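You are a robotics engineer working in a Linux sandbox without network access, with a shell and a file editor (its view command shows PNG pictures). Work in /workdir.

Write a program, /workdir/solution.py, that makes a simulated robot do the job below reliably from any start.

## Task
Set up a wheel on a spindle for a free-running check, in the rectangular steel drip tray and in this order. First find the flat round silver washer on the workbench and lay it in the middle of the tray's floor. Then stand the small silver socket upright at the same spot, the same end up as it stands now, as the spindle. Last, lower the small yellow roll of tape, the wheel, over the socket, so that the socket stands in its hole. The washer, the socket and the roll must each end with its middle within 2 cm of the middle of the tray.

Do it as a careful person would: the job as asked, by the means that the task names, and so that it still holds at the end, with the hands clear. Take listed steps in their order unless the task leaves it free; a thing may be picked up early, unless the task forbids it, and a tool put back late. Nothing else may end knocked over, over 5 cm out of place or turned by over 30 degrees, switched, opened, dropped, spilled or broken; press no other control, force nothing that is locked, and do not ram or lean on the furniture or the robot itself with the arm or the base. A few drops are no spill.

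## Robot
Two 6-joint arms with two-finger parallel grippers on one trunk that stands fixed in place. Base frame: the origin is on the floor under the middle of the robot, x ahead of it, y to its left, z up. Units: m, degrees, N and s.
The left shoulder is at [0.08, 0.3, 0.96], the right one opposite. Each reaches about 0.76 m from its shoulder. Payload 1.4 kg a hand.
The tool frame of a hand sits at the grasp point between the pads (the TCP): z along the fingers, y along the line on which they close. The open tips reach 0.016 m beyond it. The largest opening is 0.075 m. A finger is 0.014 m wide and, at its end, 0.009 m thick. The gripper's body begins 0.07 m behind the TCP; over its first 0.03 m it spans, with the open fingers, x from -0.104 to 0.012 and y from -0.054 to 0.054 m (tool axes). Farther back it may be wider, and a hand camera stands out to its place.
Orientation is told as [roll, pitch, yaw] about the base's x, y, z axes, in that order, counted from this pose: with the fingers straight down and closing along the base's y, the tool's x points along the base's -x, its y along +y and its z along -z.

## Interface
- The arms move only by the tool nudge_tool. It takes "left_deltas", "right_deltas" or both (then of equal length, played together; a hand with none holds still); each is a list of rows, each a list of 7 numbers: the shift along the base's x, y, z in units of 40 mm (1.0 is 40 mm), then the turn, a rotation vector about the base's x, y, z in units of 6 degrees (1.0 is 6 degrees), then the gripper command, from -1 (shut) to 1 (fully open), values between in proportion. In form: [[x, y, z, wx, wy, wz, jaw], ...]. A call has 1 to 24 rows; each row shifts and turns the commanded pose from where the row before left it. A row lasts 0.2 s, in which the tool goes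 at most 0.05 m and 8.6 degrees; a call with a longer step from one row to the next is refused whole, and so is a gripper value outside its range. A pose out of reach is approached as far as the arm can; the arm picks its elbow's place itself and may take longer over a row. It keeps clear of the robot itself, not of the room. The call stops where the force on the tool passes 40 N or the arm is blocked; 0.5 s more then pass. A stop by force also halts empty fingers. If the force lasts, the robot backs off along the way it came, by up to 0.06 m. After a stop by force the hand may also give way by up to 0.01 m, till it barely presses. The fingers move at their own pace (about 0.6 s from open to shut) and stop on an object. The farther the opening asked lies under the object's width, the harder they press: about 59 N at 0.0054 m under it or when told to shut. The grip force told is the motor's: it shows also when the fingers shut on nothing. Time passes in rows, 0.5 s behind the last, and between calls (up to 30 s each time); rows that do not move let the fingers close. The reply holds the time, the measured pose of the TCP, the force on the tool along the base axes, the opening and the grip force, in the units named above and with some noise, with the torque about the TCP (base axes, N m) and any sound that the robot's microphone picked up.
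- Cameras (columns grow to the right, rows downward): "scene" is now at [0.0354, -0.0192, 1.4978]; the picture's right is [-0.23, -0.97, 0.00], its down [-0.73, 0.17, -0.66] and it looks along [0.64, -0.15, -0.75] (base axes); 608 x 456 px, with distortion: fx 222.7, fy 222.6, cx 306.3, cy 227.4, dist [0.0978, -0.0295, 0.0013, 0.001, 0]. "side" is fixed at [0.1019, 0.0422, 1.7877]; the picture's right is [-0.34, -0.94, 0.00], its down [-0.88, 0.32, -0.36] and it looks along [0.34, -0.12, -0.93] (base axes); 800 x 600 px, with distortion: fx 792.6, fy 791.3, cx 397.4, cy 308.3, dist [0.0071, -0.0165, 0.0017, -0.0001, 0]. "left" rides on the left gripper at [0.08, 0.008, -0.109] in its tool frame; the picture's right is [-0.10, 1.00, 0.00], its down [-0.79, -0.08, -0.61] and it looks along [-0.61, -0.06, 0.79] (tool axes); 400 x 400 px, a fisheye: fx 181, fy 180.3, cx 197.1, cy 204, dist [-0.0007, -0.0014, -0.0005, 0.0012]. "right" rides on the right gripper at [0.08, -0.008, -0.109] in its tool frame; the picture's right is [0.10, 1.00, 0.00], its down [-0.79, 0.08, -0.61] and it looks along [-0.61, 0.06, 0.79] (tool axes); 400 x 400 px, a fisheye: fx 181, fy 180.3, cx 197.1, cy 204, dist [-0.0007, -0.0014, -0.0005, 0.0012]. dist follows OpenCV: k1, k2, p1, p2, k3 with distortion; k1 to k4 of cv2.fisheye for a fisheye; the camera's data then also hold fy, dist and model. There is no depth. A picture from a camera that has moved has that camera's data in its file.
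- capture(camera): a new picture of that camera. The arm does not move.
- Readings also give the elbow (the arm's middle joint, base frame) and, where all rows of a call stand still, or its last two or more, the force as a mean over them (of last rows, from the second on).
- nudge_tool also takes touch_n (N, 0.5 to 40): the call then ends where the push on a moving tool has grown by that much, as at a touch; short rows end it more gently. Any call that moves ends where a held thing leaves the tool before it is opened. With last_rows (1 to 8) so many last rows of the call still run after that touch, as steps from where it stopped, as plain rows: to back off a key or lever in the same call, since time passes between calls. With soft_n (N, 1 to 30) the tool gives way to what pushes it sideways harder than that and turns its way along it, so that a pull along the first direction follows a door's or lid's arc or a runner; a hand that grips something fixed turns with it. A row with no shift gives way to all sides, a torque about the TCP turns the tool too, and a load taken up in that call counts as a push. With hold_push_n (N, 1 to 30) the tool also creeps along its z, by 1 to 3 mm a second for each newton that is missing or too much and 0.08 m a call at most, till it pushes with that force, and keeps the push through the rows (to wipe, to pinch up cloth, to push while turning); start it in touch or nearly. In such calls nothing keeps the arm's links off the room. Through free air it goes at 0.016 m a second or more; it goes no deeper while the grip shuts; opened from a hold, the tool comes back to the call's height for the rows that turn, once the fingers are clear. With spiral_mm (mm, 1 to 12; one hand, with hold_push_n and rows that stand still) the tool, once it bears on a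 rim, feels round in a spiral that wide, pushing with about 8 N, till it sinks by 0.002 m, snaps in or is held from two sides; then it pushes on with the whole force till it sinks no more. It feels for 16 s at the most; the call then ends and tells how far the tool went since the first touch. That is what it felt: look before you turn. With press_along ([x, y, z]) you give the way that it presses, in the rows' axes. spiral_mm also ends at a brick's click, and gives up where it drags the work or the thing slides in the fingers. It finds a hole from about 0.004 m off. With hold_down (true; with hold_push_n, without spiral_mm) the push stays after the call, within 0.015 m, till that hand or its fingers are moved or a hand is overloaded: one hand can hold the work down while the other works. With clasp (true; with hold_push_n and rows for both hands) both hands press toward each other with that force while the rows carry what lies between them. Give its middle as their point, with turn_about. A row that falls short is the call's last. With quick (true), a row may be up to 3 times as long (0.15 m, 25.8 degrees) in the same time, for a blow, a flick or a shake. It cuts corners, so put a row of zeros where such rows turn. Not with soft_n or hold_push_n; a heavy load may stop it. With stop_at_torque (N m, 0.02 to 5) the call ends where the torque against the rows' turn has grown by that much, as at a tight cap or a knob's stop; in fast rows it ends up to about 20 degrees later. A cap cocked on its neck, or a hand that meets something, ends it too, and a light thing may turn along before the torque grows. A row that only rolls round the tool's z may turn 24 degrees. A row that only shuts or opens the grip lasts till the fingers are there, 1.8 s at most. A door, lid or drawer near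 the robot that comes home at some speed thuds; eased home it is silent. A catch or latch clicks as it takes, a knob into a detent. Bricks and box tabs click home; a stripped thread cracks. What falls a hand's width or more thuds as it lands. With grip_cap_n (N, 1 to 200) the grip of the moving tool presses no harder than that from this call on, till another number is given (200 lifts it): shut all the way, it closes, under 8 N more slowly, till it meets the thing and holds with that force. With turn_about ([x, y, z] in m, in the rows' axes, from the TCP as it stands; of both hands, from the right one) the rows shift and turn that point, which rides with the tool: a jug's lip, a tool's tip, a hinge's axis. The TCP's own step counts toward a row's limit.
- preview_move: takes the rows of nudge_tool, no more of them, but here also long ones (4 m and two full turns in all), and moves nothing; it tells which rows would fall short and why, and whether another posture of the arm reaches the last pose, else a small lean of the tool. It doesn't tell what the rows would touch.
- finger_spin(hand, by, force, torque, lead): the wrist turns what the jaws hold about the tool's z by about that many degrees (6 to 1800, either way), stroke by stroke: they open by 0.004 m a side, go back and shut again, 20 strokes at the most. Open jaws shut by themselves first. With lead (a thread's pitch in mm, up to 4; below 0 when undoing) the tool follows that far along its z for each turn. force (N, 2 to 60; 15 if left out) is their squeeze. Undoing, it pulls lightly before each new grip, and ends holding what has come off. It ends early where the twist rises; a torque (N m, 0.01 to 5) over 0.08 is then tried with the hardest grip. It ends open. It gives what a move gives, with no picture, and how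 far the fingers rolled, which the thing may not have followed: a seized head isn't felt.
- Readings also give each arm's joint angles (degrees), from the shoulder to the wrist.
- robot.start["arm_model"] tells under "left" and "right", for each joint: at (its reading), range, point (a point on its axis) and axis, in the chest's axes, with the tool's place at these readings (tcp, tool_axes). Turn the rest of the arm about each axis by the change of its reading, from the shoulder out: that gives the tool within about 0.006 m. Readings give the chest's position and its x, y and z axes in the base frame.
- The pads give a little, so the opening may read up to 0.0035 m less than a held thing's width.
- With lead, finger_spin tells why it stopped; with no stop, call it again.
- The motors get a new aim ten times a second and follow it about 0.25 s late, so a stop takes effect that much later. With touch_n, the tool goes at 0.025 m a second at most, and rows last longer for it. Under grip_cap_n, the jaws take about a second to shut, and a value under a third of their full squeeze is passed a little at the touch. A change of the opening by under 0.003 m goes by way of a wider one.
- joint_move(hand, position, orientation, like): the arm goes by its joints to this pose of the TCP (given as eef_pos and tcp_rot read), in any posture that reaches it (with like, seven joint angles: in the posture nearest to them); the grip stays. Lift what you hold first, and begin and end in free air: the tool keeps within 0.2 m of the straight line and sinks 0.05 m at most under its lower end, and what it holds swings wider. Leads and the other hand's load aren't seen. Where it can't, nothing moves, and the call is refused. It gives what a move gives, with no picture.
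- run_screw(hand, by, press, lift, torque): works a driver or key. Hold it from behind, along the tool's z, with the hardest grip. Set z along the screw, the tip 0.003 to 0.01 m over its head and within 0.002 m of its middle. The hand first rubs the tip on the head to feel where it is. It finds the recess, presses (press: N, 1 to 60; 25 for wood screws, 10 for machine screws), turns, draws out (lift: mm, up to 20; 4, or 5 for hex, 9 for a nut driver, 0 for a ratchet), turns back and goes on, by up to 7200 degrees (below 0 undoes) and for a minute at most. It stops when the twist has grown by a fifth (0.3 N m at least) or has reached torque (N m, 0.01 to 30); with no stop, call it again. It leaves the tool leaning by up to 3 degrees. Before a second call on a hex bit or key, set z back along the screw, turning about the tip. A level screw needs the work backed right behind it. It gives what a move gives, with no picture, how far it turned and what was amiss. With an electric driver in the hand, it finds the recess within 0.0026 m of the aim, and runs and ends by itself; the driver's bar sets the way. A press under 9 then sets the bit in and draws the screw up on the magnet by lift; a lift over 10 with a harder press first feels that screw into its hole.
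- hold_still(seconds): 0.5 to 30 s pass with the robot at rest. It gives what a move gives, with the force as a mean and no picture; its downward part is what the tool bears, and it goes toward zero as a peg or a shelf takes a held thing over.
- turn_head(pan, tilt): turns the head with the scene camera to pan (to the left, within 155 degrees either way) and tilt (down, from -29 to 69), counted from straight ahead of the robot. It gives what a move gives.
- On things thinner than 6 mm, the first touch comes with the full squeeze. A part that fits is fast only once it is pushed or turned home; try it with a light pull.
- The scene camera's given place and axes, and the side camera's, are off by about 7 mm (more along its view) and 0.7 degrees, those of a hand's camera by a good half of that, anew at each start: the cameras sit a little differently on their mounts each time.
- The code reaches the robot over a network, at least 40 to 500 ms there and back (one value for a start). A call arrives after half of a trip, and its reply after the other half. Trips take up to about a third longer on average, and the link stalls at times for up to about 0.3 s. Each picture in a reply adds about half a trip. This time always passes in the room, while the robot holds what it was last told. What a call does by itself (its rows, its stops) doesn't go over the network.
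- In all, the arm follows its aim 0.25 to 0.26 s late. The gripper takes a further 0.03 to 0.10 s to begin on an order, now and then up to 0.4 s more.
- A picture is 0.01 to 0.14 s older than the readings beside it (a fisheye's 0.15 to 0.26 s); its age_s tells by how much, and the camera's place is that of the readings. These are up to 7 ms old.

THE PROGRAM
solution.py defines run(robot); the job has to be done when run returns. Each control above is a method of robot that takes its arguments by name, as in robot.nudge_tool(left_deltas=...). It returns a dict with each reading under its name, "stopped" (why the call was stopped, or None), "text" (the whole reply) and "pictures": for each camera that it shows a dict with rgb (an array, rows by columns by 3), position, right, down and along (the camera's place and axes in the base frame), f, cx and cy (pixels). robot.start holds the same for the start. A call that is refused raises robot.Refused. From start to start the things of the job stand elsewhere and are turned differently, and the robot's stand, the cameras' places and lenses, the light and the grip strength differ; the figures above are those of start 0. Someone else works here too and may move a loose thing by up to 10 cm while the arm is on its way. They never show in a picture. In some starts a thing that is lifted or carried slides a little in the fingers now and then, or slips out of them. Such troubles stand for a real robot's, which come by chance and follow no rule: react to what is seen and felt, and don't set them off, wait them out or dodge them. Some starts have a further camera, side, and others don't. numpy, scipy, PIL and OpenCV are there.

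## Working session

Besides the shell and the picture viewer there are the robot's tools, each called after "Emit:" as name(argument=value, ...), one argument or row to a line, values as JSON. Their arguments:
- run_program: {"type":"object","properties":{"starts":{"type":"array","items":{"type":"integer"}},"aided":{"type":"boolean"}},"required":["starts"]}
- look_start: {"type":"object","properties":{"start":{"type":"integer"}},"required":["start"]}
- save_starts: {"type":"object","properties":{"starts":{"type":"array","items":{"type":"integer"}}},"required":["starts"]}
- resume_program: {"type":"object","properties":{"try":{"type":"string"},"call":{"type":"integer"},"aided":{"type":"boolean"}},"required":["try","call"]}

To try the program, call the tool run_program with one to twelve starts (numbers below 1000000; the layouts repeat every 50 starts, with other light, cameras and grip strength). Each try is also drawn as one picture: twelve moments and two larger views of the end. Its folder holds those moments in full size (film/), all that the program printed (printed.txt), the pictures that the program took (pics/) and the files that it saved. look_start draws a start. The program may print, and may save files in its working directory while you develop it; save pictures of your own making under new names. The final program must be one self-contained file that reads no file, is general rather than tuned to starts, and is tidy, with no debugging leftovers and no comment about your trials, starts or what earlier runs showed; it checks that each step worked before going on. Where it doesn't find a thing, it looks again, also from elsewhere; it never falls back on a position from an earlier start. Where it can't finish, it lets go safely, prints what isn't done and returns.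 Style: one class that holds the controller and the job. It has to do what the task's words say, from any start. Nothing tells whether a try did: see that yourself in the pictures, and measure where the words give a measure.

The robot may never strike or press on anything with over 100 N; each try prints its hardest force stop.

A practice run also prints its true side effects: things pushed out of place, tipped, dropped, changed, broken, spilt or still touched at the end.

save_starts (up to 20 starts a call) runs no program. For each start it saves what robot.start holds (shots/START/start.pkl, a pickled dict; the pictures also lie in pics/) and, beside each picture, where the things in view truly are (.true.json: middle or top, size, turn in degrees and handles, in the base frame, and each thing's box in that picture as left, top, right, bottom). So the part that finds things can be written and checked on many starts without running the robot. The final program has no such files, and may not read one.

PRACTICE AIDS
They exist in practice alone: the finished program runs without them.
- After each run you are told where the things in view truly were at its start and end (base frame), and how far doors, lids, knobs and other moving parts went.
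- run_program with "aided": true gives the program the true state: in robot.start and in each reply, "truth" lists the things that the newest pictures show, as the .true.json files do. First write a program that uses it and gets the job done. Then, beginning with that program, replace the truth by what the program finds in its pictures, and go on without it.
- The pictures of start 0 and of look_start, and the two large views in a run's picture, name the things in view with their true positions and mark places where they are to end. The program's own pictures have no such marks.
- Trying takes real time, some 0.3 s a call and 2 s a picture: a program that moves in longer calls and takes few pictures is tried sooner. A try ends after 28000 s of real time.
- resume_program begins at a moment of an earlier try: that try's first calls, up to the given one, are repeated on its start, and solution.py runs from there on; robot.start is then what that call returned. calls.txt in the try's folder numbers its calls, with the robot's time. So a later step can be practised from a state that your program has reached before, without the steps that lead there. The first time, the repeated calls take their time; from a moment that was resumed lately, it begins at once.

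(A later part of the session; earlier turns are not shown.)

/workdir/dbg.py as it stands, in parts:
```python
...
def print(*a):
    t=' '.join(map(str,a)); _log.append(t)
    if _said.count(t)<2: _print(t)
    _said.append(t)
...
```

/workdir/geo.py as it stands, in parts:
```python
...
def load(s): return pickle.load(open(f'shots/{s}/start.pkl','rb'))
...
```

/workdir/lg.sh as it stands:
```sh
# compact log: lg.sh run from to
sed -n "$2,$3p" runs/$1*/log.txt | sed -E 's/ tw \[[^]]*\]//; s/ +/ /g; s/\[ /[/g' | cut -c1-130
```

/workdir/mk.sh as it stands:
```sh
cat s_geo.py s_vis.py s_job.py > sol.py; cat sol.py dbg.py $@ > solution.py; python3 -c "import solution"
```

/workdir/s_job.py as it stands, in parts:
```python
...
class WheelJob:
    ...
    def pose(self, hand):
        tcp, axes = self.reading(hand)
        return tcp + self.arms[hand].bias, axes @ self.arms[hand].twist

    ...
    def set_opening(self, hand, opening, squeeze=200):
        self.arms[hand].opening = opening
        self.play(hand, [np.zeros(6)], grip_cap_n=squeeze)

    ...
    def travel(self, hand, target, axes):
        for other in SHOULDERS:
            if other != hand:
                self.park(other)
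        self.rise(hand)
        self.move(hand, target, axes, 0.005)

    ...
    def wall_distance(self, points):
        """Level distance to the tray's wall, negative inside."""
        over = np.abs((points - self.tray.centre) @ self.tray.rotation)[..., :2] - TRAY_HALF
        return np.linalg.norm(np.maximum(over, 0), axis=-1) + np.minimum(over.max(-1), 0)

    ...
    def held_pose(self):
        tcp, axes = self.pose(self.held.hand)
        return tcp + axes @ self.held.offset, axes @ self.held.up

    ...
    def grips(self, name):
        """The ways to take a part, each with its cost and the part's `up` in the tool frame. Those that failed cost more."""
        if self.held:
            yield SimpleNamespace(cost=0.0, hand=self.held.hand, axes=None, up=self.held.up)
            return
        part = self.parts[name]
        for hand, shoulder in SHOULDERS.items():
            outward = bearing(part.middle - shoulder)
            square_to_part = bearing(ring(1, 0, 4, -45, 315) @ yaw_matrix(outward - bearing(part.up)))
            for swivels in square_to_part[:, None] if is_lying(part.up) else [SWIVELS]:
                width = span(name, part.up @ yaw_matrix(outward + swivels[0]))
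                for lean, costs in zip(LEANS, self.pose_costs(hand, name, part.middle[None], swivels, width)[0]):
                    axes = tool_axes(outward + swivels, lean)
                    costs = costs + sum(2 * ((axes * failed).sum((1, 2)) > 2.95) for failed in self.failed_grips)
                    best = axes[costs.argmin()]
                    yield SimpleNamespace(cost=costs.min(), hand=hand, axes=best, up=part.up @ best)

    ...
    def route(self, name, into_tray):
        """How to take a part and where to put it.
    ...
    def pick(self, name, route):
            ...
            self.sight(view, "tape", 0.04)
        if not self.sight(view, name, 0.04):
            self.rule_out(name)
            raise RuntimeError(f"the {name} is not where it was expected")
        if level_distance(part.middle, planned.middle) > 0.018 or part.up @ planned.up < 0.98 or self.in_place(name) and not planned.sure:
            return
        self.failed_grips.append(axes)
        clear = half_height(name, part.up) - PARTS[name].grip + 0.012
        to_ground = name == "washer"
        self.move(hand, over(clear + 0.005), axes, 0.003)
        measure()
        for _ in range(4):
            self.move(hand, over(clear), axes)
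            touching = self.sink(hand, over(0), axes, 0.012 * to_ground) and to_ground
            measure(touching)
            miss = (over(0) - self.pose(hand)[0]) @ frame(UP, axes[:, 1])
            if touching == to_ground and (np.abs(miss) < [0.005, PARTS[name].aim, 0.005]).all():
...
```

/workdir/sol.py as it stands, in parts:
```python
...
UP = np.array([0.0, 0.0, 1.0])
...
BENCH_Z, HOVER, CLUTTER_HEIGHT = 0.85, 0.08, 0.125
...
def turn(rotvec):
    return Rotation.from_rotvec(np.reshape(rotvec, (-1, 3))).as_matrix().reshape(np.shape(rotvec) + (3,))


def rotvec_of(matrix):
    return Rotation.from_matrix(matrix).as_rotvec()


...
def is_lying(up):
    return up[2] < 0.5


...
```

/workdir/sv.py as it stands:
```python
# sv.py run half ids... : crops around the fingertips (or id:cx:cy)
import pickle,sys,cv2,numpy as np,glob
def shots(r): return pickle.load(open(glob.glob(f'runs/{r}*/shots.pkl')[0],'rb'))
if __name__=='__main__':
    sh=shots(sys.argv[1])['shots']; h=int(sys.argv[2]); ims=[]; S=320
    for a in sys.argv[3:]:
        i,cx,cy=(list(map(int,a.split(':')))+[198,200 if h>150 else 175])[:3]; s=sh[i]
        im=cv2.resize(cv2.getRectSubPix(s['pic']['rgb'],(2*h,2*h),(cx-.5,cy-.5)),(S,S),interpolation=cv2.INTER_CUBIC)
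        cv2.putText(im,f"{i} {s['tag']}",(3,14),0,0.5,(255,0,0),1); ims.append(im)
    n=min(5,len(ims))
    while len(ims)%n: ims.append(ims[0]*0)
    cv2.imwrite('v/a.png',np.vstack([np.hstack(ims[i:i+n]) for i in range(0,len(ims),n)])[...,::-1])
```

```bash
cd /workdir && grep -n "route socket" runs/019_start20/log.txt | head -3; sh lg.sh 019_start20 44 72; echo; tail -50 runs/019_start20/log.txt | sed -E 's/ tw \[[^]]*\]//; s/ +/ /g; s/\[ /[/g' | cut -c1-130 | head -24
```

```text
57:[ 92] route socket left cost 18.3 head/lean 69/-28 -15/60 tray
76:[144] route socket left cost 20.4 head/lean 69/-28 -15/60 tray
95:[196] route socket left cost 22.4 head/lean 69/-28 -15/60 tray
[78] washer follow q 0.80 [415.8 -410.8 851.2] err [-3.4 -4.1 0.2] tilt 0
[79] shut: w 22.5 F 11.8
[81] #16 r [417.9 -409.4 950.1] b [-0.7 -2.9 -11.6] w 22.5 tray 0.91 0.56 
[81] held q off [4.1 15.9] err [-2.7 -3.0 2.8] tilt 1
[81] route washer right cost 0.0 head/lean - 21/20 tray
[83] #17 r [500.6 -156.9 952.7] b [4.2 -21.9 -10.5] w 22.5 tray 0.85 0.88 
[83] held q off [4.1 15.9] err [-1.3 0.3 1.4] tilt 1
[87] #18 r [492.9 -137.9 883.7] b [4.4 -22.1 -11.5] w 22.5 tray 0.82 0.70 
[87] held q off [4.1 15.9] err [-1.7 0.6 1.4] tilt 2
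[89] sink False at [-2.7 -1.0 0.4] short [-1.1 -1.0]
[92] #19 r [492.8 -139.2 954.9] b [4.4 -22.5 -11.3] w 37.3 tray 0.86 0.85 
[92] washer r0.015 q 0.63 [494.3 -138.5 855.2] err [0.3 1.3 0.2] tilt 0
[92] put done q 0.63
[92] route socket left cost 18.3 head/lean 69/-28 -15/60 tray
[96] #20 l [421.6 348.3 944.4] b [6.6 -15.0 5.3] w 38.2 tray 0.00 0.00 
[96] tape r0.04 q 0.69 [433.5 235.6 859.5] err [-8.0 -9.3 0.5] tilt 0
[96] socket r0.04 q 0.30 0.43 0.48 [412.7 333.2 859.0] LYING 70 (0.64) err [-8.2 -9.1 1.0] tilt 90
[98] #21 l [418.2 341.9 900.6] b [6.6 -15.0 -3.3] w 38.2 tray 0.00 0.00 
[98] socket follow q 0.61 [414.8 332.3 859.0] LYING 69 (1.09) err [-6.1 -10.0 1.0] tilt 90
[107] sink True at [0.5 0.2 4.8] short [-1.6 -2.0 2.8 3.1 2.9 3.0 2.4]
[108] #22 l [419.0 342.3 870.2] b [6.6 -15.0 -2.3] w 38.1 tray 0.00 0.00 
[108] socket follow q 0.64 [416.2 331.3 859.0] LYING 70 (1.43) err [-4.6 -11.0 1.0] tilt 90
[119] sink True at [0.1 -1.2 6.4] short [1.3 -2.2 2.9 3.1 2.9 2.8 2.8]
[120] #23 l [420.1 339.9 871.8] b [6.6 -15.0 -1.2] w 38.1 tray 0.00 0.00 
[120] socket follow q 0.65 [416.9 332.0 859.0] LYING 69 (1.79) err [-4.0 -10.3 1.0] tilt 90
[130] sink True at [-0.5 -0.8 7.2] short [-1.7 -1.0 3.4 3.2 3.3 3.0 3.0]
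[131] #24 l [420.1 341.0 872.6] b [6.6 -15.0 -0.5] w 38.0 tray 0.00 0.00 
[131] socket follow q 0.62 [416.5 331.3 859.0] LYING 69 (2.04) err [-4.4 -10.9 1.0] tilt 90
[142] sink True at [-0.3 -0.4 6.7] short [-0.4 -2.4 3.5 3.2 3.0 3.1 2.7]

[358] sink True at [-1.1 -0.8 5.5] short [1.2 -2.6 2.1 2.7 2.9 2.5 2.8 2.8]
[359] #49 l [418.9 340.8 870.8] b [6.6 -15.0 -2.1] w 38.1 tray 0.00 0.00 
[359] socket follow q 0.66 [416.5 331.6 859.0] LYING 70 (11.25) err [-4.4 -10.7 1.0] tilt 90
Setback: the fingers did not come down around the socket.
[360] route socket left cost 28.4 head/lean 70/-28 -15/60 tray
[363] #50 l [421.6 342.5 949.9] b [6.6 -15.0 -1.3] w 38.1 tray 0.55 0.15 
[363] socket r0.04 q 0.35 0.44 0.59 [413.0 336.1 859.0] LYING 69 (11.74) err [-7.9 -6.2 1.0] tilt 90
[366] #51 l [418.8 346.9 896.8] b [6.6 -15.0 -1.5] w 38.1 tray 0.00 0.00 
[366] socket follow q 0.66 [415.0 333.0 859.0] LYING 70 (12.26) err [-5.9 -9.3 1.0] tilt 90
[375] sink True at [-1.3 -0.8 6.0] short [-2.4 -1.1 3.0 2.9 2.6 3.1 2.8]
[376] #52 l [417.3 342.1 871.3] b [6.6 -15.0 -1.5] w 38.0 tray 0.00 0.00 
[376] socket follow q 0.59 [416.5 331.4 859.0] LYING 70 (12.66) err [-4.4 -10.9 1.0] tilt 90
[377] shut: w 18.5 F 27.0
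[379] #53 l [425.3 346.3 944.6] b [6.6 -15.0 -2.5] w 18.5 tray 0.00 0.00 
[379] held q off [3.8 14.9] err [-4.0 -7.1 -0.6] tilt 84
[379] route socket left cost 9.6 head/lean - -15/60 tray
[381] #54 l [477.9 -127.9 966.6] b [1.3 -9.1 1.4] w 18.5 tray 0.90 0.85 
[381] held q off [3.8 14.9] err [-2.2 0.2 2.5] tilt 3
[381] washer r0.015 q 0.73 [494.8 -140.1 855.2] err [0.9 -0.3 0.2] tilt 0
[383] #55 l [485.8 -137.3 912.5] b [1.3 -9.1 1.5] w 18.5 
[383] held q off [3.8 14.9] err [-3.4 -0.4 2.9] tilt 0
[391] sink True at [1.5 -1.4 2.4] short [0.4 -2.3 -0.3 2.4 2.9 2.8]
[394] #56 l [485.4 -135.9 953.4] b [2.5 -7.8 0.1] w 38.2 tray 0.89 0.85 
[394] socket r0.015 q 0.50 0.47 0.39 [498.7 -139.1 870.5] err [0.7 0.8 -0.5] tilt 0
```

```bash
cd /workdir && grep -n -B3 "put done q 0.42" runs/019_start14/log.txt | cut -c1-150;  sh lg.sh 019_start16 25 40
```

```text
72-[118]   sink True at [ 1.4 -1.4  3.2] short [ 2.5 -2.3  0.3  1.5  2.9  2.9]
73-[121] #25 l [ 413.9 -103.5  951.2] b [-3.7  4.7 -5.9] tw [-1.7 -0.1  1.2] w 38.4 tray 0.91 0.82 
74-[121]     socket r0.015 q 0.42 0.39 0.35 0.42 0.39 0.35  [ 425.9 -107.7  870.5]  err [ 1.3  0.2 -0.5] tilt 0
75:[121]   put done q 0.42 0.39 0.35 0.42 0.39 0.35
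[39] route washer right cost 0.2 head/lean 7/24 34/24 tray
[42] #9 r [457.5 -25.3 978.2] b [-1.9 9.6 6.9] w 75.0 tray 0.92 0.87 
[42] route washer right cost 0.7 head/lean 7/24 44/28 tray
[45] #10 r [470.9 -256.4 951.9] b [0.3 4.1 7.0] w 38.1 tray 0.93 0.69 
[45] washer r0.04 q 0.54 [467.3 -247.0 851.2] err [-0.7 -0.3 0.2] tilt 0
[47] #11 r [466.2 -246.9 883.6] b [1.1 3.9 7.3] w 38.1 tray 0.79 0.52 
[47] washer follow q 0.12 0.19 NONE [467.3 -247.0 851.2] err [-20.6 74.5 0.2] tilt 0
Setback: the washer is no longer where it was.
[47] route washer right cost 1.1 head/lean -13/24 44/28 tray
[51] #12 r [461.9 -246.6 948.9] b [-2.1 3.3 7.3] w 38.1 tray 0.87 0.56 
[51] washer r0.04 q 0.13 0.75 [487.9 -324.3 851.2] err [0.1 -2.9 0.2] tilt 0
[51] route washer right cost 0.9 head/lean -13/24 44/28 tray
[54] #13 r [487.8 -325.2 949.7] b [-0.9 1.7 6.9] w 38.1 tray 0.93 0.32 
[54] washer r0.04 q 0.78 [487.3 -322.3 851.2] err [-0.6 -0.9 0.2] tilt 0
[56] #14 r [486.3 -322.2 886.6] b [-0.9 1.7 6.9] w 38.1 tray 0.72 0.25 
[56] washer follow q 0.81 [487.5 -321.0 851.2] err [-0.4 0.4 0.2] tilt 0
```

```bash
cd /workdir && python3 - <<'E'
def sub(f,a,b,n=1):
    s=open(f).read(); assert s.count(a)==n,(f,a,s.count(a)); open(f,'w').write(s.replace(a,b))
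j='s_job.py'
sub(j,'to_ground = name == "washer"','to_ground = name == "washer" or is_lying(part.up)')
sub(j,'sum(2 * ((axes * failed)','sum(3 * ((axes * failed)')
E
cat > x_drop.py <<'E'
class Exp(Dbg):
    ROUNDS=40
    dropped=()
    def put(s,route):
        n,h=s.held.name,s.held.hand
        if n not in s.dropped:
            s.dropped+=(n,)
            rng=np.random.default_rng(int(s.tray.centre[0]*1e5)+len(s.dropped))
            tcp,A=s.pose(h); goal=route.place+HOVER*UP-route.put_axes@s.held.offset
            f=rng.uniform(0,1); s.travel(h,tcp+f*(goal-tcp),turn(f*rotvec_of(route.put_axes@A.T))@A)
            o=s.arms[h].opening; s.set_opening(h,0.075 if n=='tape' else 0.03); s.set_opening(h,o)
            print('dropped',n,round(f,2),'wall',s.wall_distance(s.held_pose()[0]).round(3))
        super().put(route)
Dbg=Exp
E
sh mk.sh x_drop.py
```

```text
(no output)
```

Emit:
run_program(
  starts=[25,26,27,28,29,32],
  aided=true,
)

```text
start 25: the program ran to its end; ended at 437 s after 262 calls; force stops 1, the hardest at 40 N; side effects: none; picture: runs/020_start25/film.png
truly, at the start (base frame, m): washer middle [0.427, -0.25, 0.851], turned 8.0 degrees; drip tray top [0.457, -0.012, 0.854], turned 80.0 degrees; socket middle [0.514, 0.276, 0.864], turned -86.0 degrees; insulating tape middle [0.425, 0.252, 0.859], turned -164.0 degrees; drip tray middle [0.457, -0.012, 0.875], turned 80.0 degrees; scouring pad middle [0.695, -0.305, 0.855]; metal sleeve middle [0.69, -0.085, 0.905], turned -78.0 degrees; metal sleeve middle [0.75, -0.175, 0.905], turned -88.0 degrees; filter bowl middle [0.69, 0.325, 0.91], turned -90.0 degrees; sponge middle [0.69, 0.47, 0.866]; dust cap middle [0.72, -0.58, 0.858], turned -90.0 degrees
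truly, at the end (base frame, m): washer middle [0.451, -0.002, 0.855], turned -70.0 degrees; drip tray top [0.46, -0.005, 0.854], turned 80.0 degrees; socket middle [0.449, 0.003, 0.871], turned -31.0 degrees; insulating tape middle [0.452, 0.003, 0.863], turned -172.0 degrees
truly, parts that move: sander trigger turns from 0 (shut) to 6 (open) degrees: -0 at the start, -0 to -0 on the way, -0 at the end
dropped washer 0.35 wall 0.015
Setback: the washer is not in the fingers.
Setback: the right arm stopped in row 3 (right hand): the force on the tool passed its limit at 40 N (the readings are from after the stop); the commanded pose is now the measured one.
dropped socket 0.43 wall 0.021
Setback: the socket is not in the fingers.
Setback: the socket is not where it was expected.
Setback: the socket is not where it was expected.
dropped tape 0.16 wall 0.068
Setback: the tape is not in the fingers.
The wheel is on its spindle.

start 26: the program ran to its end; ended at 648 s after 463 calls; force stops 0; side effects: none; picture: runs/020_start26/film.png
truly, at the start (base frame, m): washer middle [0.656, -0.312, 0.851], turned 166.0 degrees; drip tray top [0.514, -0.094, 0.854], turned -89.0 degrees; socket middle [0.572, 0.229, 0.864], turned 132.0 degrees; insulating tape middle [0.506, 0.116, 0.859], turned 71.0 degrees; drip tray middle [0.514, -0.094, 0.875], turned -89.0 degrees; filter bowl middle [0.74, 0.275, 0.91], turned -90.0 degrees; scouring pad middle [0.745, -0.355, 0.855]; sponge middle [0.74, 0.42, 0.866]; metal sleeve middle [0.74, -0.135, 0.905], turned -78.0 degrees; metal sleeve middle [0.8, -0.225, 0.905], turned -88.0 degrees
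truly, at the end (base frame, m): washer middle [0.521, -0.099, 0.855], turned -179.0 degrees; drip tray top [0.514, -0.094, 0.854], turned -89.0 degrees; socket middle [0.519, -0.099, 0.871], turned 140.0 degrees; insulating tape middle [0.522, -0.099, 0.863], turned 28.0 degrees
truly, parts that move: sander trigger turns from 0 (shut) to 6 (open) degrees: -0 at the start, -0 to -0 on the way, -0 at the end
dropped washer 0.0 wall 0.088
Setback: the washer is not in the fingers.
dropped socket 0.32 wall 0.077
Setback: the socket is not in the fingers.
Setback: the socket is no longer where it was.
Setback: the socket is not where it was expected.
Setback: the fingers did not come down around the socket.
Setback: the fingers did not come down around the socket.
dropped tape 0.59 wall -0.056
Setback: the tape is not in the fingers.
The wheel is on its spindle.

start 27: the program ran to its end; ended at 265 s after 195 calls; force stops 0; side effects: none; picture: runs/020_start27/film.png
truly, at the start (base frame, m): washer middle [0.433, -0.338, 0.851], turned -51.0 degrees; drip tray top [0.498, -0.014, 0.854], turned 79.0 degrees; socket middle [0.529, 0.19, 0.864], turned 120.0 degrees; insulating tape middle [0.544, 0.312, 0.859], turned -78.0 degrees; drip tray middle [0.498, -0.014, 0.875], turned 79.0 degrees; filter bowl middle [0.74, 0.325, 0.91], turned -90.0 degrees; scouring pad middle [0.745, -0.305, 0.855]; sponge middle [0.74, 0.47, 0.866]; metal sleeve middle [0.74, -0.085, 0.905], turned -78.0 degrees; metal sleeve middle [0.8, -0.175, 0.905], turned -88.0 degrees
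truly, at the end (base frame, m): washer middle [0.5, -0.02, 0.855], turned -2.0 degrees; drip tray top [0.498, -0.014, 0.854], turned 79.0 degrees; socket middle [0.505, -0.022, 0.871], turned 97.0 degrees; insulating tape middle [0.502, -0.019, 0.863], turned -150.0 degrees
dropped washer 0.18 wall 0.131
Setback: the washer is not in the fingers.
Setback: the right arm stopped in row 5 (right hand): the held thing left the tool; the commanded pose is now the measured one.
dropped socket 0.57 wall -0.052
Setback: the socket is not in the fingers.
dropped tape 0.86 wall -0.094
Setback: the tape is not in the fingers.
The wheel is on its spindle.

start 28: the program ran to its end; ended at 606 s after 305 calls; force stops 0; side effects: none; picture: runs/020_start28/film.png
truly, at the start (base frame, m): washer middle [0.594, -0.278, 0.851], turned 78.0 degrees; drip tray top [0.475, 0.0, 0.854], turned -73.0 degrees; socket middle [0.544, 0.294, 0.864], turned 103.0 degrees; insulating tape middle [0.445, 0.243, 0.859], turned -121.0 degrees; filter bowl middle [0.69, 0.325, 0.91], turned -90.0 degrees; scouring pad middle [0.695, -0.305, 0.855]; drip tray middle [0.475, 0.0, 0.875], turned -73.0 degrees; sponge middle [0.69, 0.47, 0.866]; metal sleeve middle [0.69, -0.085, 0.905], turned -78.0 degrees; metal sleeve middle [0.75, -0.175, 0.905], turned -88.0 degrees; filter bowl middle [0.8, 0.34, 0.91], turned -90.0 degrees; filter housing middle [0.755, 0.115, 0.995], turned -86.0 degrees; dust cap middle [0.72, -0.58, 0.858], turned -90.0 degrees
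truly, at the end (base frame, m): washer middle [0.475, 0.007, 0.855], turned 111.0 degrees; drip tray top [0.477, 0.007, 0.854], turned -74.0 degrees; socket middle [0.476, 0.006, 0.871], turned 24.0 degrees; insulating tape middle [0.478, 0.005, 0.863], turned -146.0 degrees
truly, parts that move: sander trigger turns from 0 (shut) to 6 (open) degrees: -0 at the start, -0 to -0 on the way, -0 at the end
Setback: the washer is no longer where it was.
dropped washer 0.81 wall -0.088
Setback: the washer is not in the fingers.
dropped socket 0.55 wall -0.019
Setback: the socket is not in the fingers.
Setback: the socket is not where it was expected.
Setback: the socket is not where it was expected.
Setback: there is no way to move the socket from where it seems to be.
dropped tape 0.76 wall -0.082
Setback: the tape is not in the fingers.
The wheel is on its spindle.

start 29: the program ran to its end; ended at 765 s after 482 calls; force stops 0; side effects: socket tipped; picture: runs/020_start29/film.png
truly, at the start (base frame, m): washer middle [0.647, -0.333, 0.851], turned -147.0 degrees; drip tray top [0.521, -0.068, 0.854], turned -70.0 degrees; socket middle [0.58, 0.273, 0.864], turned 120.0 degrees; insulating tape middle [0.472, 0.295, 0.859], turned -41.0 degrees; drip tray middle [0.521, -0.068, 0.875], turned -70.0 degrees; filter bowl middle [0.74, 0.275, 0.91], turned -90.0 degrees; scouring pad middle [0.745, -0.355, 0.855]; sponge middle [0.74, 0.42, 0.866]; metal sleeve middle [0.74, -0.135, 0.905], turned -78.0 degrees; metal sleeve middle [0.8, -0.225, 0.905], turned -88.0 degrees
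truly, at the end (base frame, m): washer middle [0.519, -0.074, 0.855], turned -160.0 degrees; drip tray top [0.521, -0.067, 0.854], turned -70.0 degrees; socket middle [0.546, -0.054, 0.862], turned 129.0 degrees; insulating tape middle [0.476, 0.36, 0.859], turned -32.0 degrees
truly, parts that move: sander trigger turns from 0 (shut) to 6 (open) degrees: -0 at the start, -0 to -0 on the way, -0 at the end
Setback: the right arm stopped in row 5 (right hand): the held thing left the tool; the commanded pose is now the measured one.
dropped washer 0.84 wall -0.093
Setback: the washer is not in the fingers.
dropped socket 0.75 wall 0.104
Setback: the socket is not in the fingers.
Setback: the socket is no longer where it was.
Setback: the socket is no longer where it was.
dropped tape 0.12 wall 0.179
Setback: the tape is not in the fingers.
Setback: the socket has left its place.
Setback: the fingers missed the socket.
Setback: the fingers did not come down around the socket.
Setback: the fingers did not come down around the socket.
Setback: the fingers missed the socket.
Not done. Not in place: socket, tape.

start 32: the program ran to its end; ended at 466 s after 286 calls; force stops 0; side effects: insulating tape tipped; picture: runs/020_start32/film.png
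truly, at the start (base frame, m): washer middle [0.605, -0.334, 0.851], turned -133.0 degrees; drip tray top [0.47, -0.059, 0.854], turned 96.0 degrees; socket middle [0.599, 0.2, 0.864], turned -49.0 degrees; insulating tape middle [0.444, 0.167, 0.859], turned -156.0 degrees; filter bowl middle [0.69, 0.325, 0.91], turned -90.0 degrees; sponge middle [0.69, 0.47, 0.866]; drip tray middle [0.47, -0.059, 0.875], turned 96.0 degrees; dust cap middle [0.72, -0.58, 0.858], turned -90.0 degrees; filter bowl middle [0.8, 0.34, 0.91], turned -90.0 degrees; filter housing middle [0.755, 0.115, 0.995], turned -86.0 degrees; scouring pad middle [0.695, -0.305, 0.855]; nut middle [0.742, 0.59, 0.868], turned -50.0 degrees
truly, at the end (base frame, m): washer middle [0.472, -0.06, 0.855], turned 166.0 degrees; drip tray top [0.47, -0.059, 0.854], turned 96.0 degrees; socket middle [0.465, -0.059, 0.871], turned -61.0 degrees; insulating tape middle [0.466, -0.058, 0.865], turned 170.0 degrees
truly, parts that move: sander trigger turns from 0 (shut) to 6 (open) degrees: -0 at the start, -0 to -0 on the way, -0 at the end; tare key slides from 0 (shut) to 2 (open) mm: -0 at the start, -0 to -0 on the way, -0 at the end
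dropped washer 0.56 wall -0.015
Setback: the washer is not in the fingers.
Setback: the right arm stopped in row 8 (right hand): the held thing left the tool; the commanded pose is now the measured one.
dropped socket 0.03 wall 0.119
Setback: the socket is not in the fingers.
Setback: the socket is no longer where it was.
Setback: the socket is not where it was expected.
dropped tape 0.41 wall -0.004
Setback: the tape is not in the fingers.
Setback: the socket has left its place.
Setback: the right arm stopped in row 16 (right hand): the held thing left the tool; the commanded pose is now the measured one.
The wheel is on its spindle.
```

```bash
cd /workdir && sh lg.sh 020_start25 14 50; echo ....; grep -nE "route|LYING|shut|Setback|dropped|survey" runs/020_start25/log.txt | sed -E 's/ +/ /g; s/\[ /[/g' | cut -c1-140 | sed -n 10,45p
```

```text
[23] washer follow q 0.61 [435.3 -246.5 851.2] err [3.8 -0.3 0.2] tilt 0
[33] sink True at [-0.2 0.4 -0.3] short [0.4 -0.9 0.9 2.7 2.6 2.8]
[34] #5 r [433.0 -246.7 867.5] b [6.5 2.3 0.8] w 37.8 tray 0.79 0.49 TOUCH 0.2
[34] washer follow q 0.57 [435.2 -247.5 851.2] err [3.7 -1.3 0.2] tilt 0
[35] shut: w 22.5 F 11.9
[37] #6 r [434.1 -246.6 947.8] b [3.7 3.8 0.3] w 22.5 tray 0.91 0.83 
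[37] held q off [4.7 15.7] err [-1.4 0.0 0.5] tilt 1
[37] route washer right cost 0.0 head/lean - 36/24 tray
dropped washer 0.35 wall 0.015
[42] #7 r [468.8 -11.4 953.6] b [8.1 1.7 -1.6] w 12.4 tray 0.86 0.71 
Setback: the washer is not in the fingers.
[44] #8 r [468.7 -11.2 953.6] b [8.1 1.9 -1.6] w 38.7 tray 0.86 0.71 
[44] washer r0.015 q 0.09 0.14 NONE [470.4 -10.4 855.2] err [20.8 153.0 4.2] tilt 0
[47] survey tray [466.2 -8.0 850.0] 79.2
[47] tape [439.0 259.0 859.5] err [1.1 2.5 0.5] tilt 0
[47] socket [529.0 283.0 864.0] err [1.7 3.8 0.0] tilt 0
[47] washer [454.0 -167.0 851.2] err [3.0 -4.2 0.2] tilt 0
[47] route washer right cost 9.7 head/lean 79/48 6/32 tray
[51] #10 r [454.8 -175.8 943.8] b [9.5 1.6 0.9] w 38.7 tray 0.84 0.95 
[51] washer r0.04 q 0.37 0.37 [453.9 -161.5 851.2] err [2.9 1.3 0.2] tilt 0
[53] #11 r [452.6 -168.2 885.1] b [9.5 1.6 0.8] w 38.7 
[53] washer follow q 0.45 0.45 [453.1 -161.7 851.2] err [2.1 1.1 0.2] tilt 0
Setback: the right arm stopped in row 3 (right hand): the force on the tool passed its limit at 40 N (the readings are from after 
[60] route washer right cost 15.9 head/lean 79/48 6/32 tray
[64] #12 r [451.7 -172.9 943.8] b [8.3 -0.1 0.1] w 38.5 tray 0.76 0.93 
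[64] washer r0.04 q 0.51 [450.1 -167.1 851.2] err [2.2 2.6 0.2] tilt 0
[66] #13 r [448.4 -175.8 879.9] b [8.3 -0.1 -0.0] w 38.5 
[66] washer follow q 0.48 0.48 [453.5 -163.0 851.2] err [5.6 6.7 0.2] tilt 0
[72] sink True at [0.2 1.3 2.6] short [-1.8 2.8 2.5 2.8]
[73] #14 r [452.2 -170.1 865.8] b [8.3 -0.1 0.4] w 38.5 TOUCH -2.0
[73] washer follow q 0.50 0.50 [450.1 -166.5 855.2] err [2.3 3.2 4.2] tilt 0
[83] sink True at [0.1 0.9 -2.1] short [-1.4 -0.2 -0.1 2.5 3.1 2.7]
[84] #15 r [448.7 -173.9 865.8] b [8.3 -0.1 0.7] w 38.4 TOUCH -1.4
[84] washer follow q 0.60 [452.5 -164.1 851.2] err [4.6 5.6 0.2] tilt 0
[85] shut: w 22.6 F 10.4
[87] #16 r [449.9 -177.2 948.9] b [7.7 -1.6 0.2] w 22.5 tray 0.76 0.92 
[87] held q off [4.5 17.6] err [3.9 4.2 -0.4] tilt 2
....
36:Setback: the right arm stopped in row 3 (right hand): the force on the tool passed its limit at 40 N (the readings are from after the sto
37:[60] route washer right cost 15.9 head/lean 79/48 6/32 tray
48:[85] shut: w 22.6 F 10.4
51:[87] route washer right cost 2.4 head/lean - 6/32 tray
60:[99] route socket left cost 0.2 head/lean -2/28 -37/28 tray
62:[102] route socket left cost 0.0 head/lean -2/24 -37/24 tray
71:[113] shut: w 18.1 F 26.1
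74:[115] route socket left cost 0.0 head/lean - -37/24 tray
75:dropped socket 0.43 wall 0.021
77:Setback: the socket is not in the fingers.
80:[122] route socket left cost 0.0 head/lean -37/24 -37/24 tray
83:Setback: the socket is not where it was expected.
84:[128] survey tray [463.6 -1.8 850.0] 79.7
86:[128] route socket right cost 0.0 head/lean -10/24 37/24 tray
89:Setback: the socket is not where it was expected.
90:[135] survey tray [467.3 -1.0 850.0] 79.5
92:[135] route socket left cost 10.7 head/lean 38/32 -37/32 tray
96:[139] route socket left cost 10.2 head/lean -98/44 -17/44 tray
104:[153] shut: w 17.2 F 28.2
107:[155] route socket left cost 1.5 head/lean - -17/44 tray
117:[172] route socket left cost 0.3 head/lean -26/28 -37/28 tray
125:[185] shut: w 17.3 F 27.9
128:[187] route socket left cost 0.1 head/lean - -37/28 tray
138:[206] route tape left cost 0.0 head/lean -6/24 -37/24 tray
146:[217] shut: w 60.2 F 25.8
149:[219] route tape left cost 0.1 head/lean - -37/24 tray
150:dropped tape 0.16 wall 0.068
152:Setback: the tape is not in the fingers.
155:[229] survey tray [468.7 -1.5 850.0] 79.6
157:[229] route tape left cost 0.5 head/lean -32/28 -36/28 tray
165:[242] shut: w 59.4 F 28.5
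168:[244] route tape left cost 0.1 head/lean - -36/28 tray
```

View /workdir/runs/020_start32/film.png

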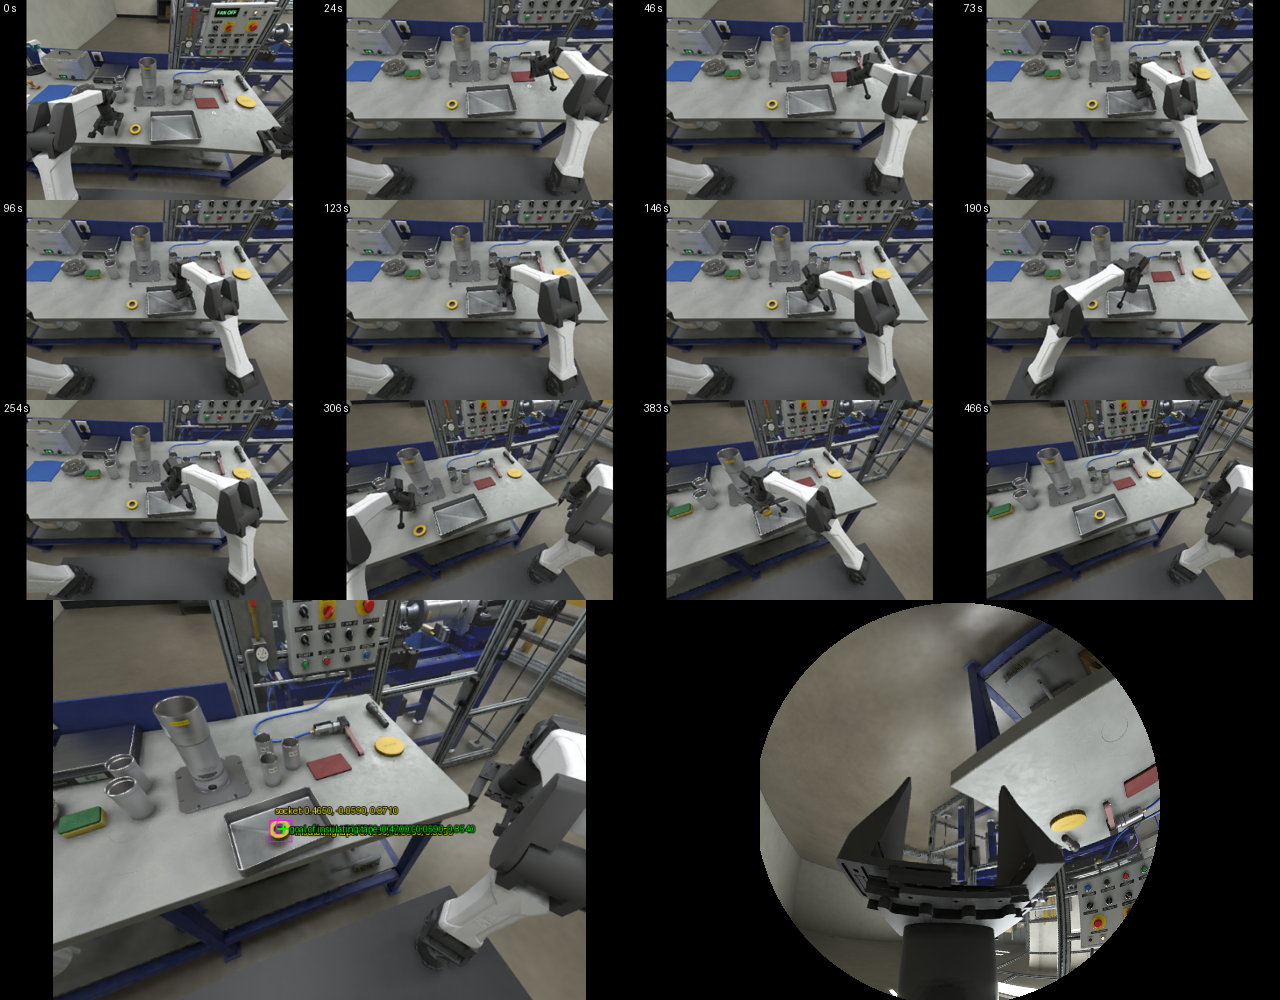

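```bash
cd /workdir && grep -nE "tape|Setback" runs/020_start32/log.txt | sed -E 's/ +/ /g; s/\[ /[/g' | cut -c1-140 | tail -22; python3 - <<'E'
import pickle,numpy as np
np.set_printoptions(precision=1,suppress=True,linewidth=200)
d=pickle.load(open('/workdir/runs/020_start25/shots.pkl','rb'))
for p in d['plays']:
    if 51<p[0]<=73: print(p[0],p[1],(p[2][:,:3].sum(0)*1e3),'lead',p[2][0,:3]*1e3,p[4][0]*1e3,(p[4][0]-p[3][0])*1e3,p[5])
E
python3 ov.py 1.3 020_start25 10 11 13 14
```

```text
132:[214] tape r0.04 q 0.70 [438.9 175.7 859.5] err [-1.5 2.2 0.5] tilt 0
134:[216] tape follow q 0.71 [438.4 175.5 859.5] err [-2.0 1.9 0.5] tilt 0
137:[221] tape follow q 0.73 [437.8 175.2 859.5] err [-2.6 1.7 0.5] tilt 0
141:[224] route tape left cost 0.9 head/lean - -51/28 tray
142:dropped tape 0.41 wall -0.004
144:Setback: the tape is not in the fingers.
146:[231] tape r0.015 q 0.11 0.72 [464.4 15.3 863.5] err [-0.4 0.0 0.5] tilt 180
147:[231] route tape right cost 0.4 head/lean 38/24 32/24 tray
149:[235] tape r0.04 q 0.70 [466.1 17.0 863.5] err [1.3 1.7 0.5] tilt 180
151:[237] tape follow q 0.69 [465.7 16.5 863.5] err [0.8 1.3 0.5] tilt 180
154:[244] tape follow q 0.65 [465.5 16.6 863.5] err [0.7 1.3 0.5] tilt 180
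158:[247] route tape right cost 0.0 head/lean - 32/24 tray
162:Setback: the socket has left its place.
163:[249] route tape right cost 7.1 head/lean - -23/24 RELAY [420.0 -450.0 859.5]
164:Setback: the right arm stopped in row 16 (right hand): the held thing left the tool; the commanded pose is now the measured one.
166:[252] tape r0.015 q 0.69 [419.1 -441.3 859.5] err [6.7 -11.0 0.5] tilt 180
170:[255] route tape right cost 0.1 head/lean -21/20 32/20 tray
172:[258] tape r0.04 q 0.71 [419.7 -444.2 859.5] err [7.2 -14.0 0.5] tilt 180
174:[262] tape follow q 0.69 [420.0 -442.6 859.5] err [7.5 -12.3 0.5] tilt 180
177:[267] tape follow q 0.66 [419.7 -442.2 859.5] err [7.2 -11.9 0.5] tilt 180
181:[270] route tape right cost 0.1 head/lean - 32/20 tray
189:[285] tape r0.015 q 0.69 [463.1 -49.9 863.5] err [2.9 1.8 -1.5] tilt 177
52 right [ -2.9   5.7 -70.7] lead [-0.4 -0.2 -9.6] [ 443.1 -169.8  884.3] [ -2.2   7.6 -58.6] [-0.4, -1.1, 3.0]
54 right [-1.1 -2.2 -8.5] lead [ 0.1 -0.4 -0.5] [ 443.4 -169.   883.2] [ 0.3  0.8 -1.1] [1.3, -2.1, 7.0]
55 right [-1.4 -2.6 -7. ] lead [-0.  0.  0.] [ 443.7 -169.3  882.2] [ 0.3 -0.3 -1. ] [0.7, -2.7, 8.1]
56 right [-2.2 -2.3 -6. ] lead [-0.5 -0.  -0. ] [ 443.8 -169.4  881.5] [ 0.1 -0.1 -0.7] [0.7, -3.3, 9.3]
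57 right [ 0.9 -1.9 -2.9] lead [2.8 0.3 2.4] [ 443.8 -170.   880.9] [ 0.  -0.6 -0.6] [-4.5, -2.9, 8.3]
58 right [-1.4 -1.6 -4.3] lead [0.4 0.  0.4] [ 444.  -171.1  879.9] [ 0.2 -1.1 -1. ] [-4.3, -3.4, 9.0]
59 right [ -2.6  -0.5 -10. ] lead [-0.6 -0.1 -2. ] [ 443.9 -170.6  879. ] [-0.1  0.5 -0.9] [-2.4, -4.5, 15.1]
60 right [-1.9 -1.  -7.5] lead [0. 0. 0.] [ 446.6 -170.9  866.7] [  2.7  -0.3 -12.3] [0.2, -0.1, 0.6]
61 right [0. 0. 0.] lead [0. 0. 0.] [ 446.8 -171.4  866.6] [ 0.2 -0.5 -0.1] [0.3, 0.0, 0.3]
62 right [ 2.5  0.3 91.6] lead [2.5 0.3 6.5] [ 447.2 -172.   947.9] [ 0.4 -0.6 81.3] [-0.8, 0.6, -1.5]
63 right [-6.6 -0.2 -8. ] lead [-1.4 -0.6 -4.1] [ 443.4 -172.8  943.7] [-3.8 -0.8 -4.2] [4.0, 0.9, 0.8]
65 right [ -2.9  -2.6 -69.7] lead [ 0.2  0.  -8.6] [ 440.1 -175.7  879.9] [ -3.3  -2.9 -63.8] [-3.4, 0.3, 1.1]
67 right [ 2.9  5.6 -7.5] lead [-0.7  1.2 -2.7] [ 442.7 -172.6  872.5] [ 2.6  3.1 -7.4] [-1.3, -1.2, 0.7]
68 right [-0.9  1.1 -7.8] lead [-1.8 -0.2 -3. ] [ 444.2 -169.3  865.9] [ 1.5  3.3 -6.6] [0.8, -1.4, 1.5]
69 right [ 0.5 -2.1  0.8] lead [ 1.  -0.1  3.8] [ 444.1 -169.9  865.7] [-0.1 -0.6 -0.2] [3.5, -0.3, 1.7]
70 right [-1.9 -1.5 -9. ] lead [-1.5 -0.2 -6. ] [ 444.2 -170.4  865.2] [ 0.1 -0.5 -0.5] [0.8, -0.2, 3.9]
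71 right [-0.7 -0.3 -3. ] lead [-0.2  0.6 -0. ] [ 444. -170.  865.] [-0.2  0.4 -0.2] [-2.1, -1.5, 5.4]
72 right [0.  0.  5.1] lead [0.  0.  5.1] [ 443.9 -170.   865.4] [-0.1  0.   0.4] [-2.2, 0.5, 2.0]
```

View /workdir/v/a.png

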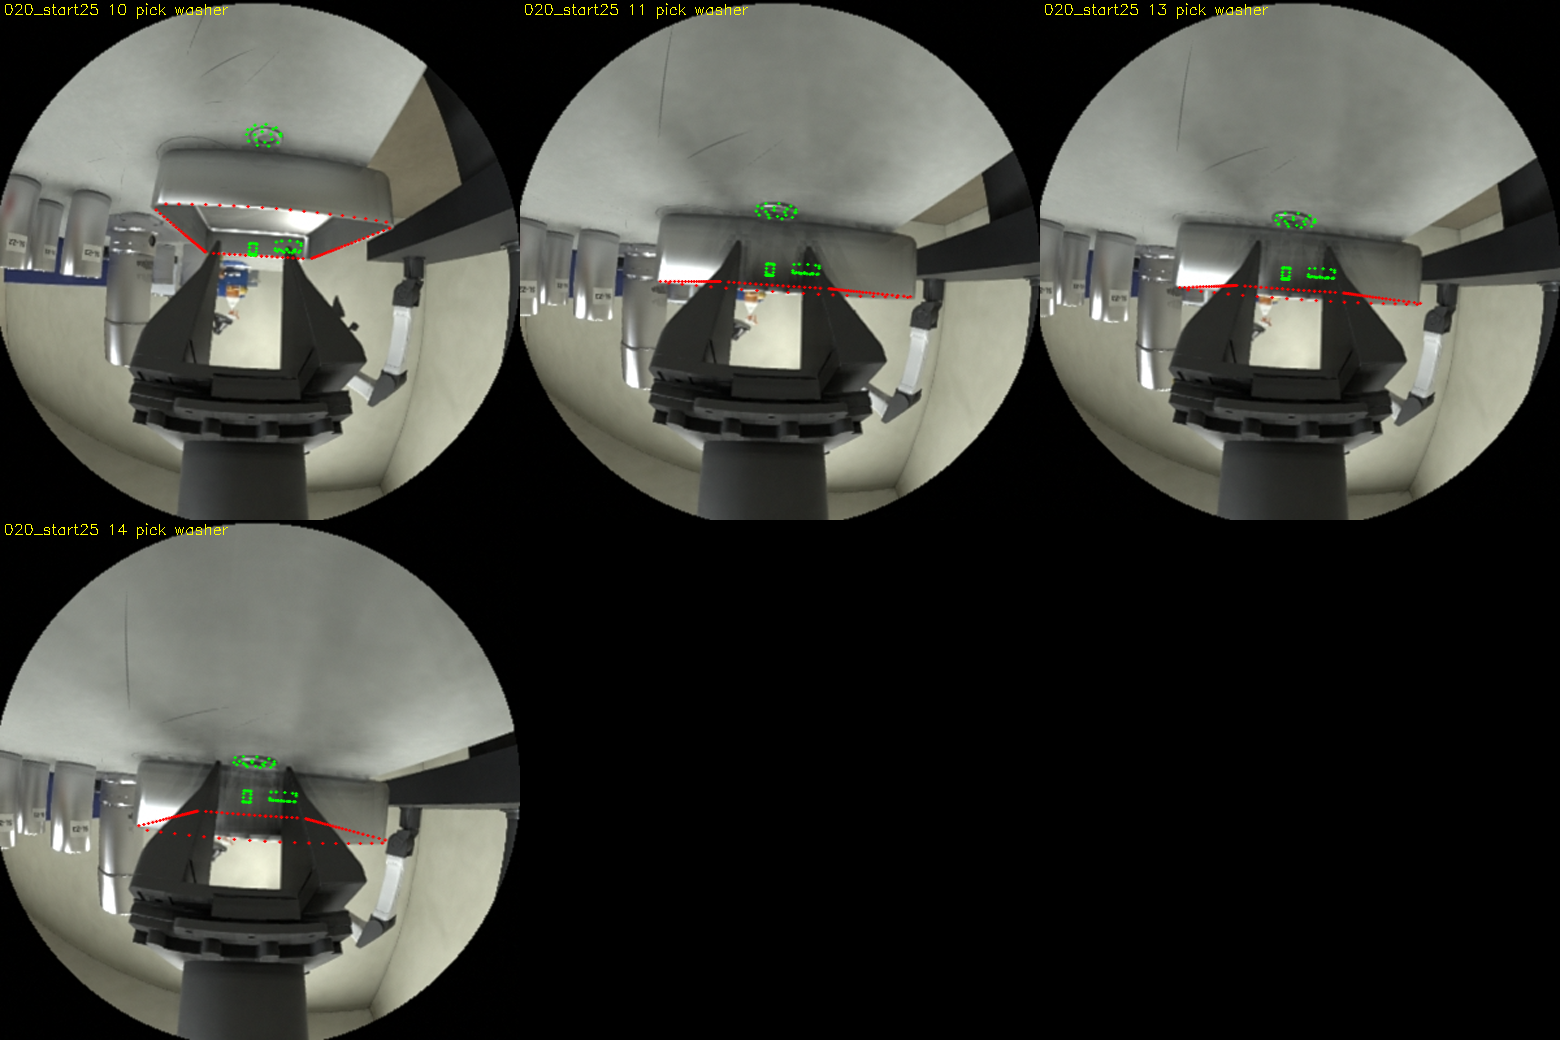

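```bash
cd /workdir && for s in 27 29 32; do echo == $s; grep -n -B7 -A4 "left the tool" runs/020_start$s/log.txt | sed -E 's/ tw \[[^]]*\]//; s/ +/ /g; s/\[ /[/g' | cut -c1-130; done; grep -c "left the tool" runs/01[4-9]*/log.txt | grep -v ":0"
```

```text
== 27
35-[50] washer follow q 0.67 [462.9 -275.4 851.2] err [2.7 -1.7 0.2] tilt 0
36-[51] shut: w 22.7 F 10.3
37-[53] #12 r [459.1 -271.4 947.0] b [10.8 11.8 0.3] w 22.7 tray 0.89 0.83 
38-[53] held q off [3.2 16.4] err [1.5 1.6 -0.3] tilt 1
39-[53] route washer right cost 1.0 head/lean - 43/28 tray
40-[55] #13 r [513.8 -10.1 953.9] b [14.8 10.0 -1.2] w 22.4 tray 0.86 0.73 
41-[55] held q off [3.2 16.4] err [1.0 0.7 2.9] tilt 4
42:Setback: the right arm stopped in row 5 (right hand): the held thing left the tool; the commanded pose is now the measured one.
43-[59] #14 r [509.3 -7.3 954.5] b [14.1 11.6 -1.0] w 37.9 tray 0.86 0.74 
44-[59] washer r0.015 q 0.77 [513.4 -7.7 855.2] err [0.0 0.2 0.2] tilt 0
45-[59] route socket left cost 0.8 head/lean -11/32 -34/32 tray
46-[62] #15 l [468.7 37.8 978.4] b [11.7 5.8 6.8] w 74.9 tray 0.92 0.91 
== 29
9-[12] washer r0.04 q 0.72 [656.7 -342.4 851.2] err [8.8 -11.5 0.2] tilt 0
10-[16] #3 r [650.2 -342.2 881.7] b [1.9 -1.2 -4.8] w 37.9 
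11-[16] washer follow q 0.55 [647.7 -339.4 851.2] err [-0.2 -8.5 0.2] tilt 0
12-[25] sink True at [0.1 -0.2 -3.6] short [0.7 -1.6 1.4 0.3 2.8 2.5 2.8]
13-[26] #4 r [641.2 -339.2 866.7] b [1.9 -1.2 -9.8] w 37.9 TOUCH 4.0
14-[26] washer follow q 0.55 0.55 [648.7 -338.0 851.2] err [0.8 -7.1 0.2] tilt 0
15-[27] shut: w 22.4 F 12.9
16:Setback: the right arm stopped in row 5 (right hand): the held thing left the tool; the commanded pose is now the measured one.
17-[28] route washer right cost 0.6 head/lean - 27/32 tray
18-dropped washer 0.84 wall -0.093
19-[33] #5 r [520.8 -67.0 949.5] b [2.7 0.3 -7.8] w 13.1 tray 0.86 0.84 
20-Setback: the washer is not in the fingers.
== 32
35-[72] sink True at [0.2 0.8 1.7] short [2.3 -2.6 2.3 2.2 2.6]
36-[73] #12 r [517.7 -168.9 870.8] b [-5.5 0.1 -3.8] w 38.4 tray 0.68 0.33 TOUCH -1.5
37-[73] washer follow q [519.3 -175.3 855.2] err [1.4 0.1 0.2] tilt 180
38-[74] shut: w 22.9 F 12.0
39-[76] #13 r [515.6 -170.7 962.9] b [-6.8 -1.0 0.8] w 22.9 tray 0.74 0.49 
40-[76] held q off [4.3 16.3] err [0.3 0.1 3.4] tilt 177
41-[76] route washer right cost 3.2 head/lean - 31/16 tray
42:Setback: the right arm stopped in row 8 (right hand): the held thing left the tool; the commanded pose is now the measured one.
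43-[79] #14 r [496.9 -131.7 964.1] b [-6.6 -0.8 0.8] w 37.6 tray 0.85 0.57 
44-[79] washer r0.015 q 0.75 [510.9 -138.4 855.2] err [1.7 1.0 0.2] tilt 180
45-[79] route washer right cost 1.2 head/lean -10/24 31/24 tray
46-[82] #15 r [505.7 -137.2 947.4] b [-7.1 -1.0 -3.5] w 37.6 tray 0.82 0.53 
--
157-[247] held q 0.54 off [10.2 18.4] err [-2.8 -0.8 3.5] tilt 174
158-[247] route tape right cost 0.0 head/lean - 32/24 tray
159-[249] #54 r [464.4 -53.3 963.9] b [-5.9 1.3 -3.5] w 58.9 tray 0.86 0.68 
160-[249] held q 0.54 off [10.4 17.5] err [-3.0 -0.8 4.7] tilt 176
161-[249] socket r0.015 q 0.35 0.38 0.32 0.47 0.38 0.33 [479.1 -37.9 868.0] err [19.9 14.8 -3.0] tilt 0
162-Setback: the socket has left its place.
163-[249] route tape right cost 7.1 head/lean - -23/24 RELAY [420.0 -450.0 859.5]
164:Setback: the right arm stopped in row 16 (right hand): the held thing left the tool; the commanded pose is now the measured on
165-[252] #55 r [422.5 -446.5 964.9] b [-5.9 1.3 -3.5] w 74.9 tray 0.90 0.19 
166-[252] tape r0.015 q 0.69 [419.1 -441.3 859.5] err [6.7 -11.0 0.5] tilt 180
167-[252] route socket right cost 0.0 head/lean 32/24 31/24 tray
168-[255] #56 r [480.1 -40.4 959.4] b [-4.9 -0.2 -2.6] w 37.9 tray 0.87 0.73 
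runs/014_start11/log.txt:1
runs/014_start5/log.txt:1
runs/015_start30/log.txt:1
runs/016_start7/log.txt:1
runs/017_start22/log.txt:3
runs/017_start30/log.txt:1
```

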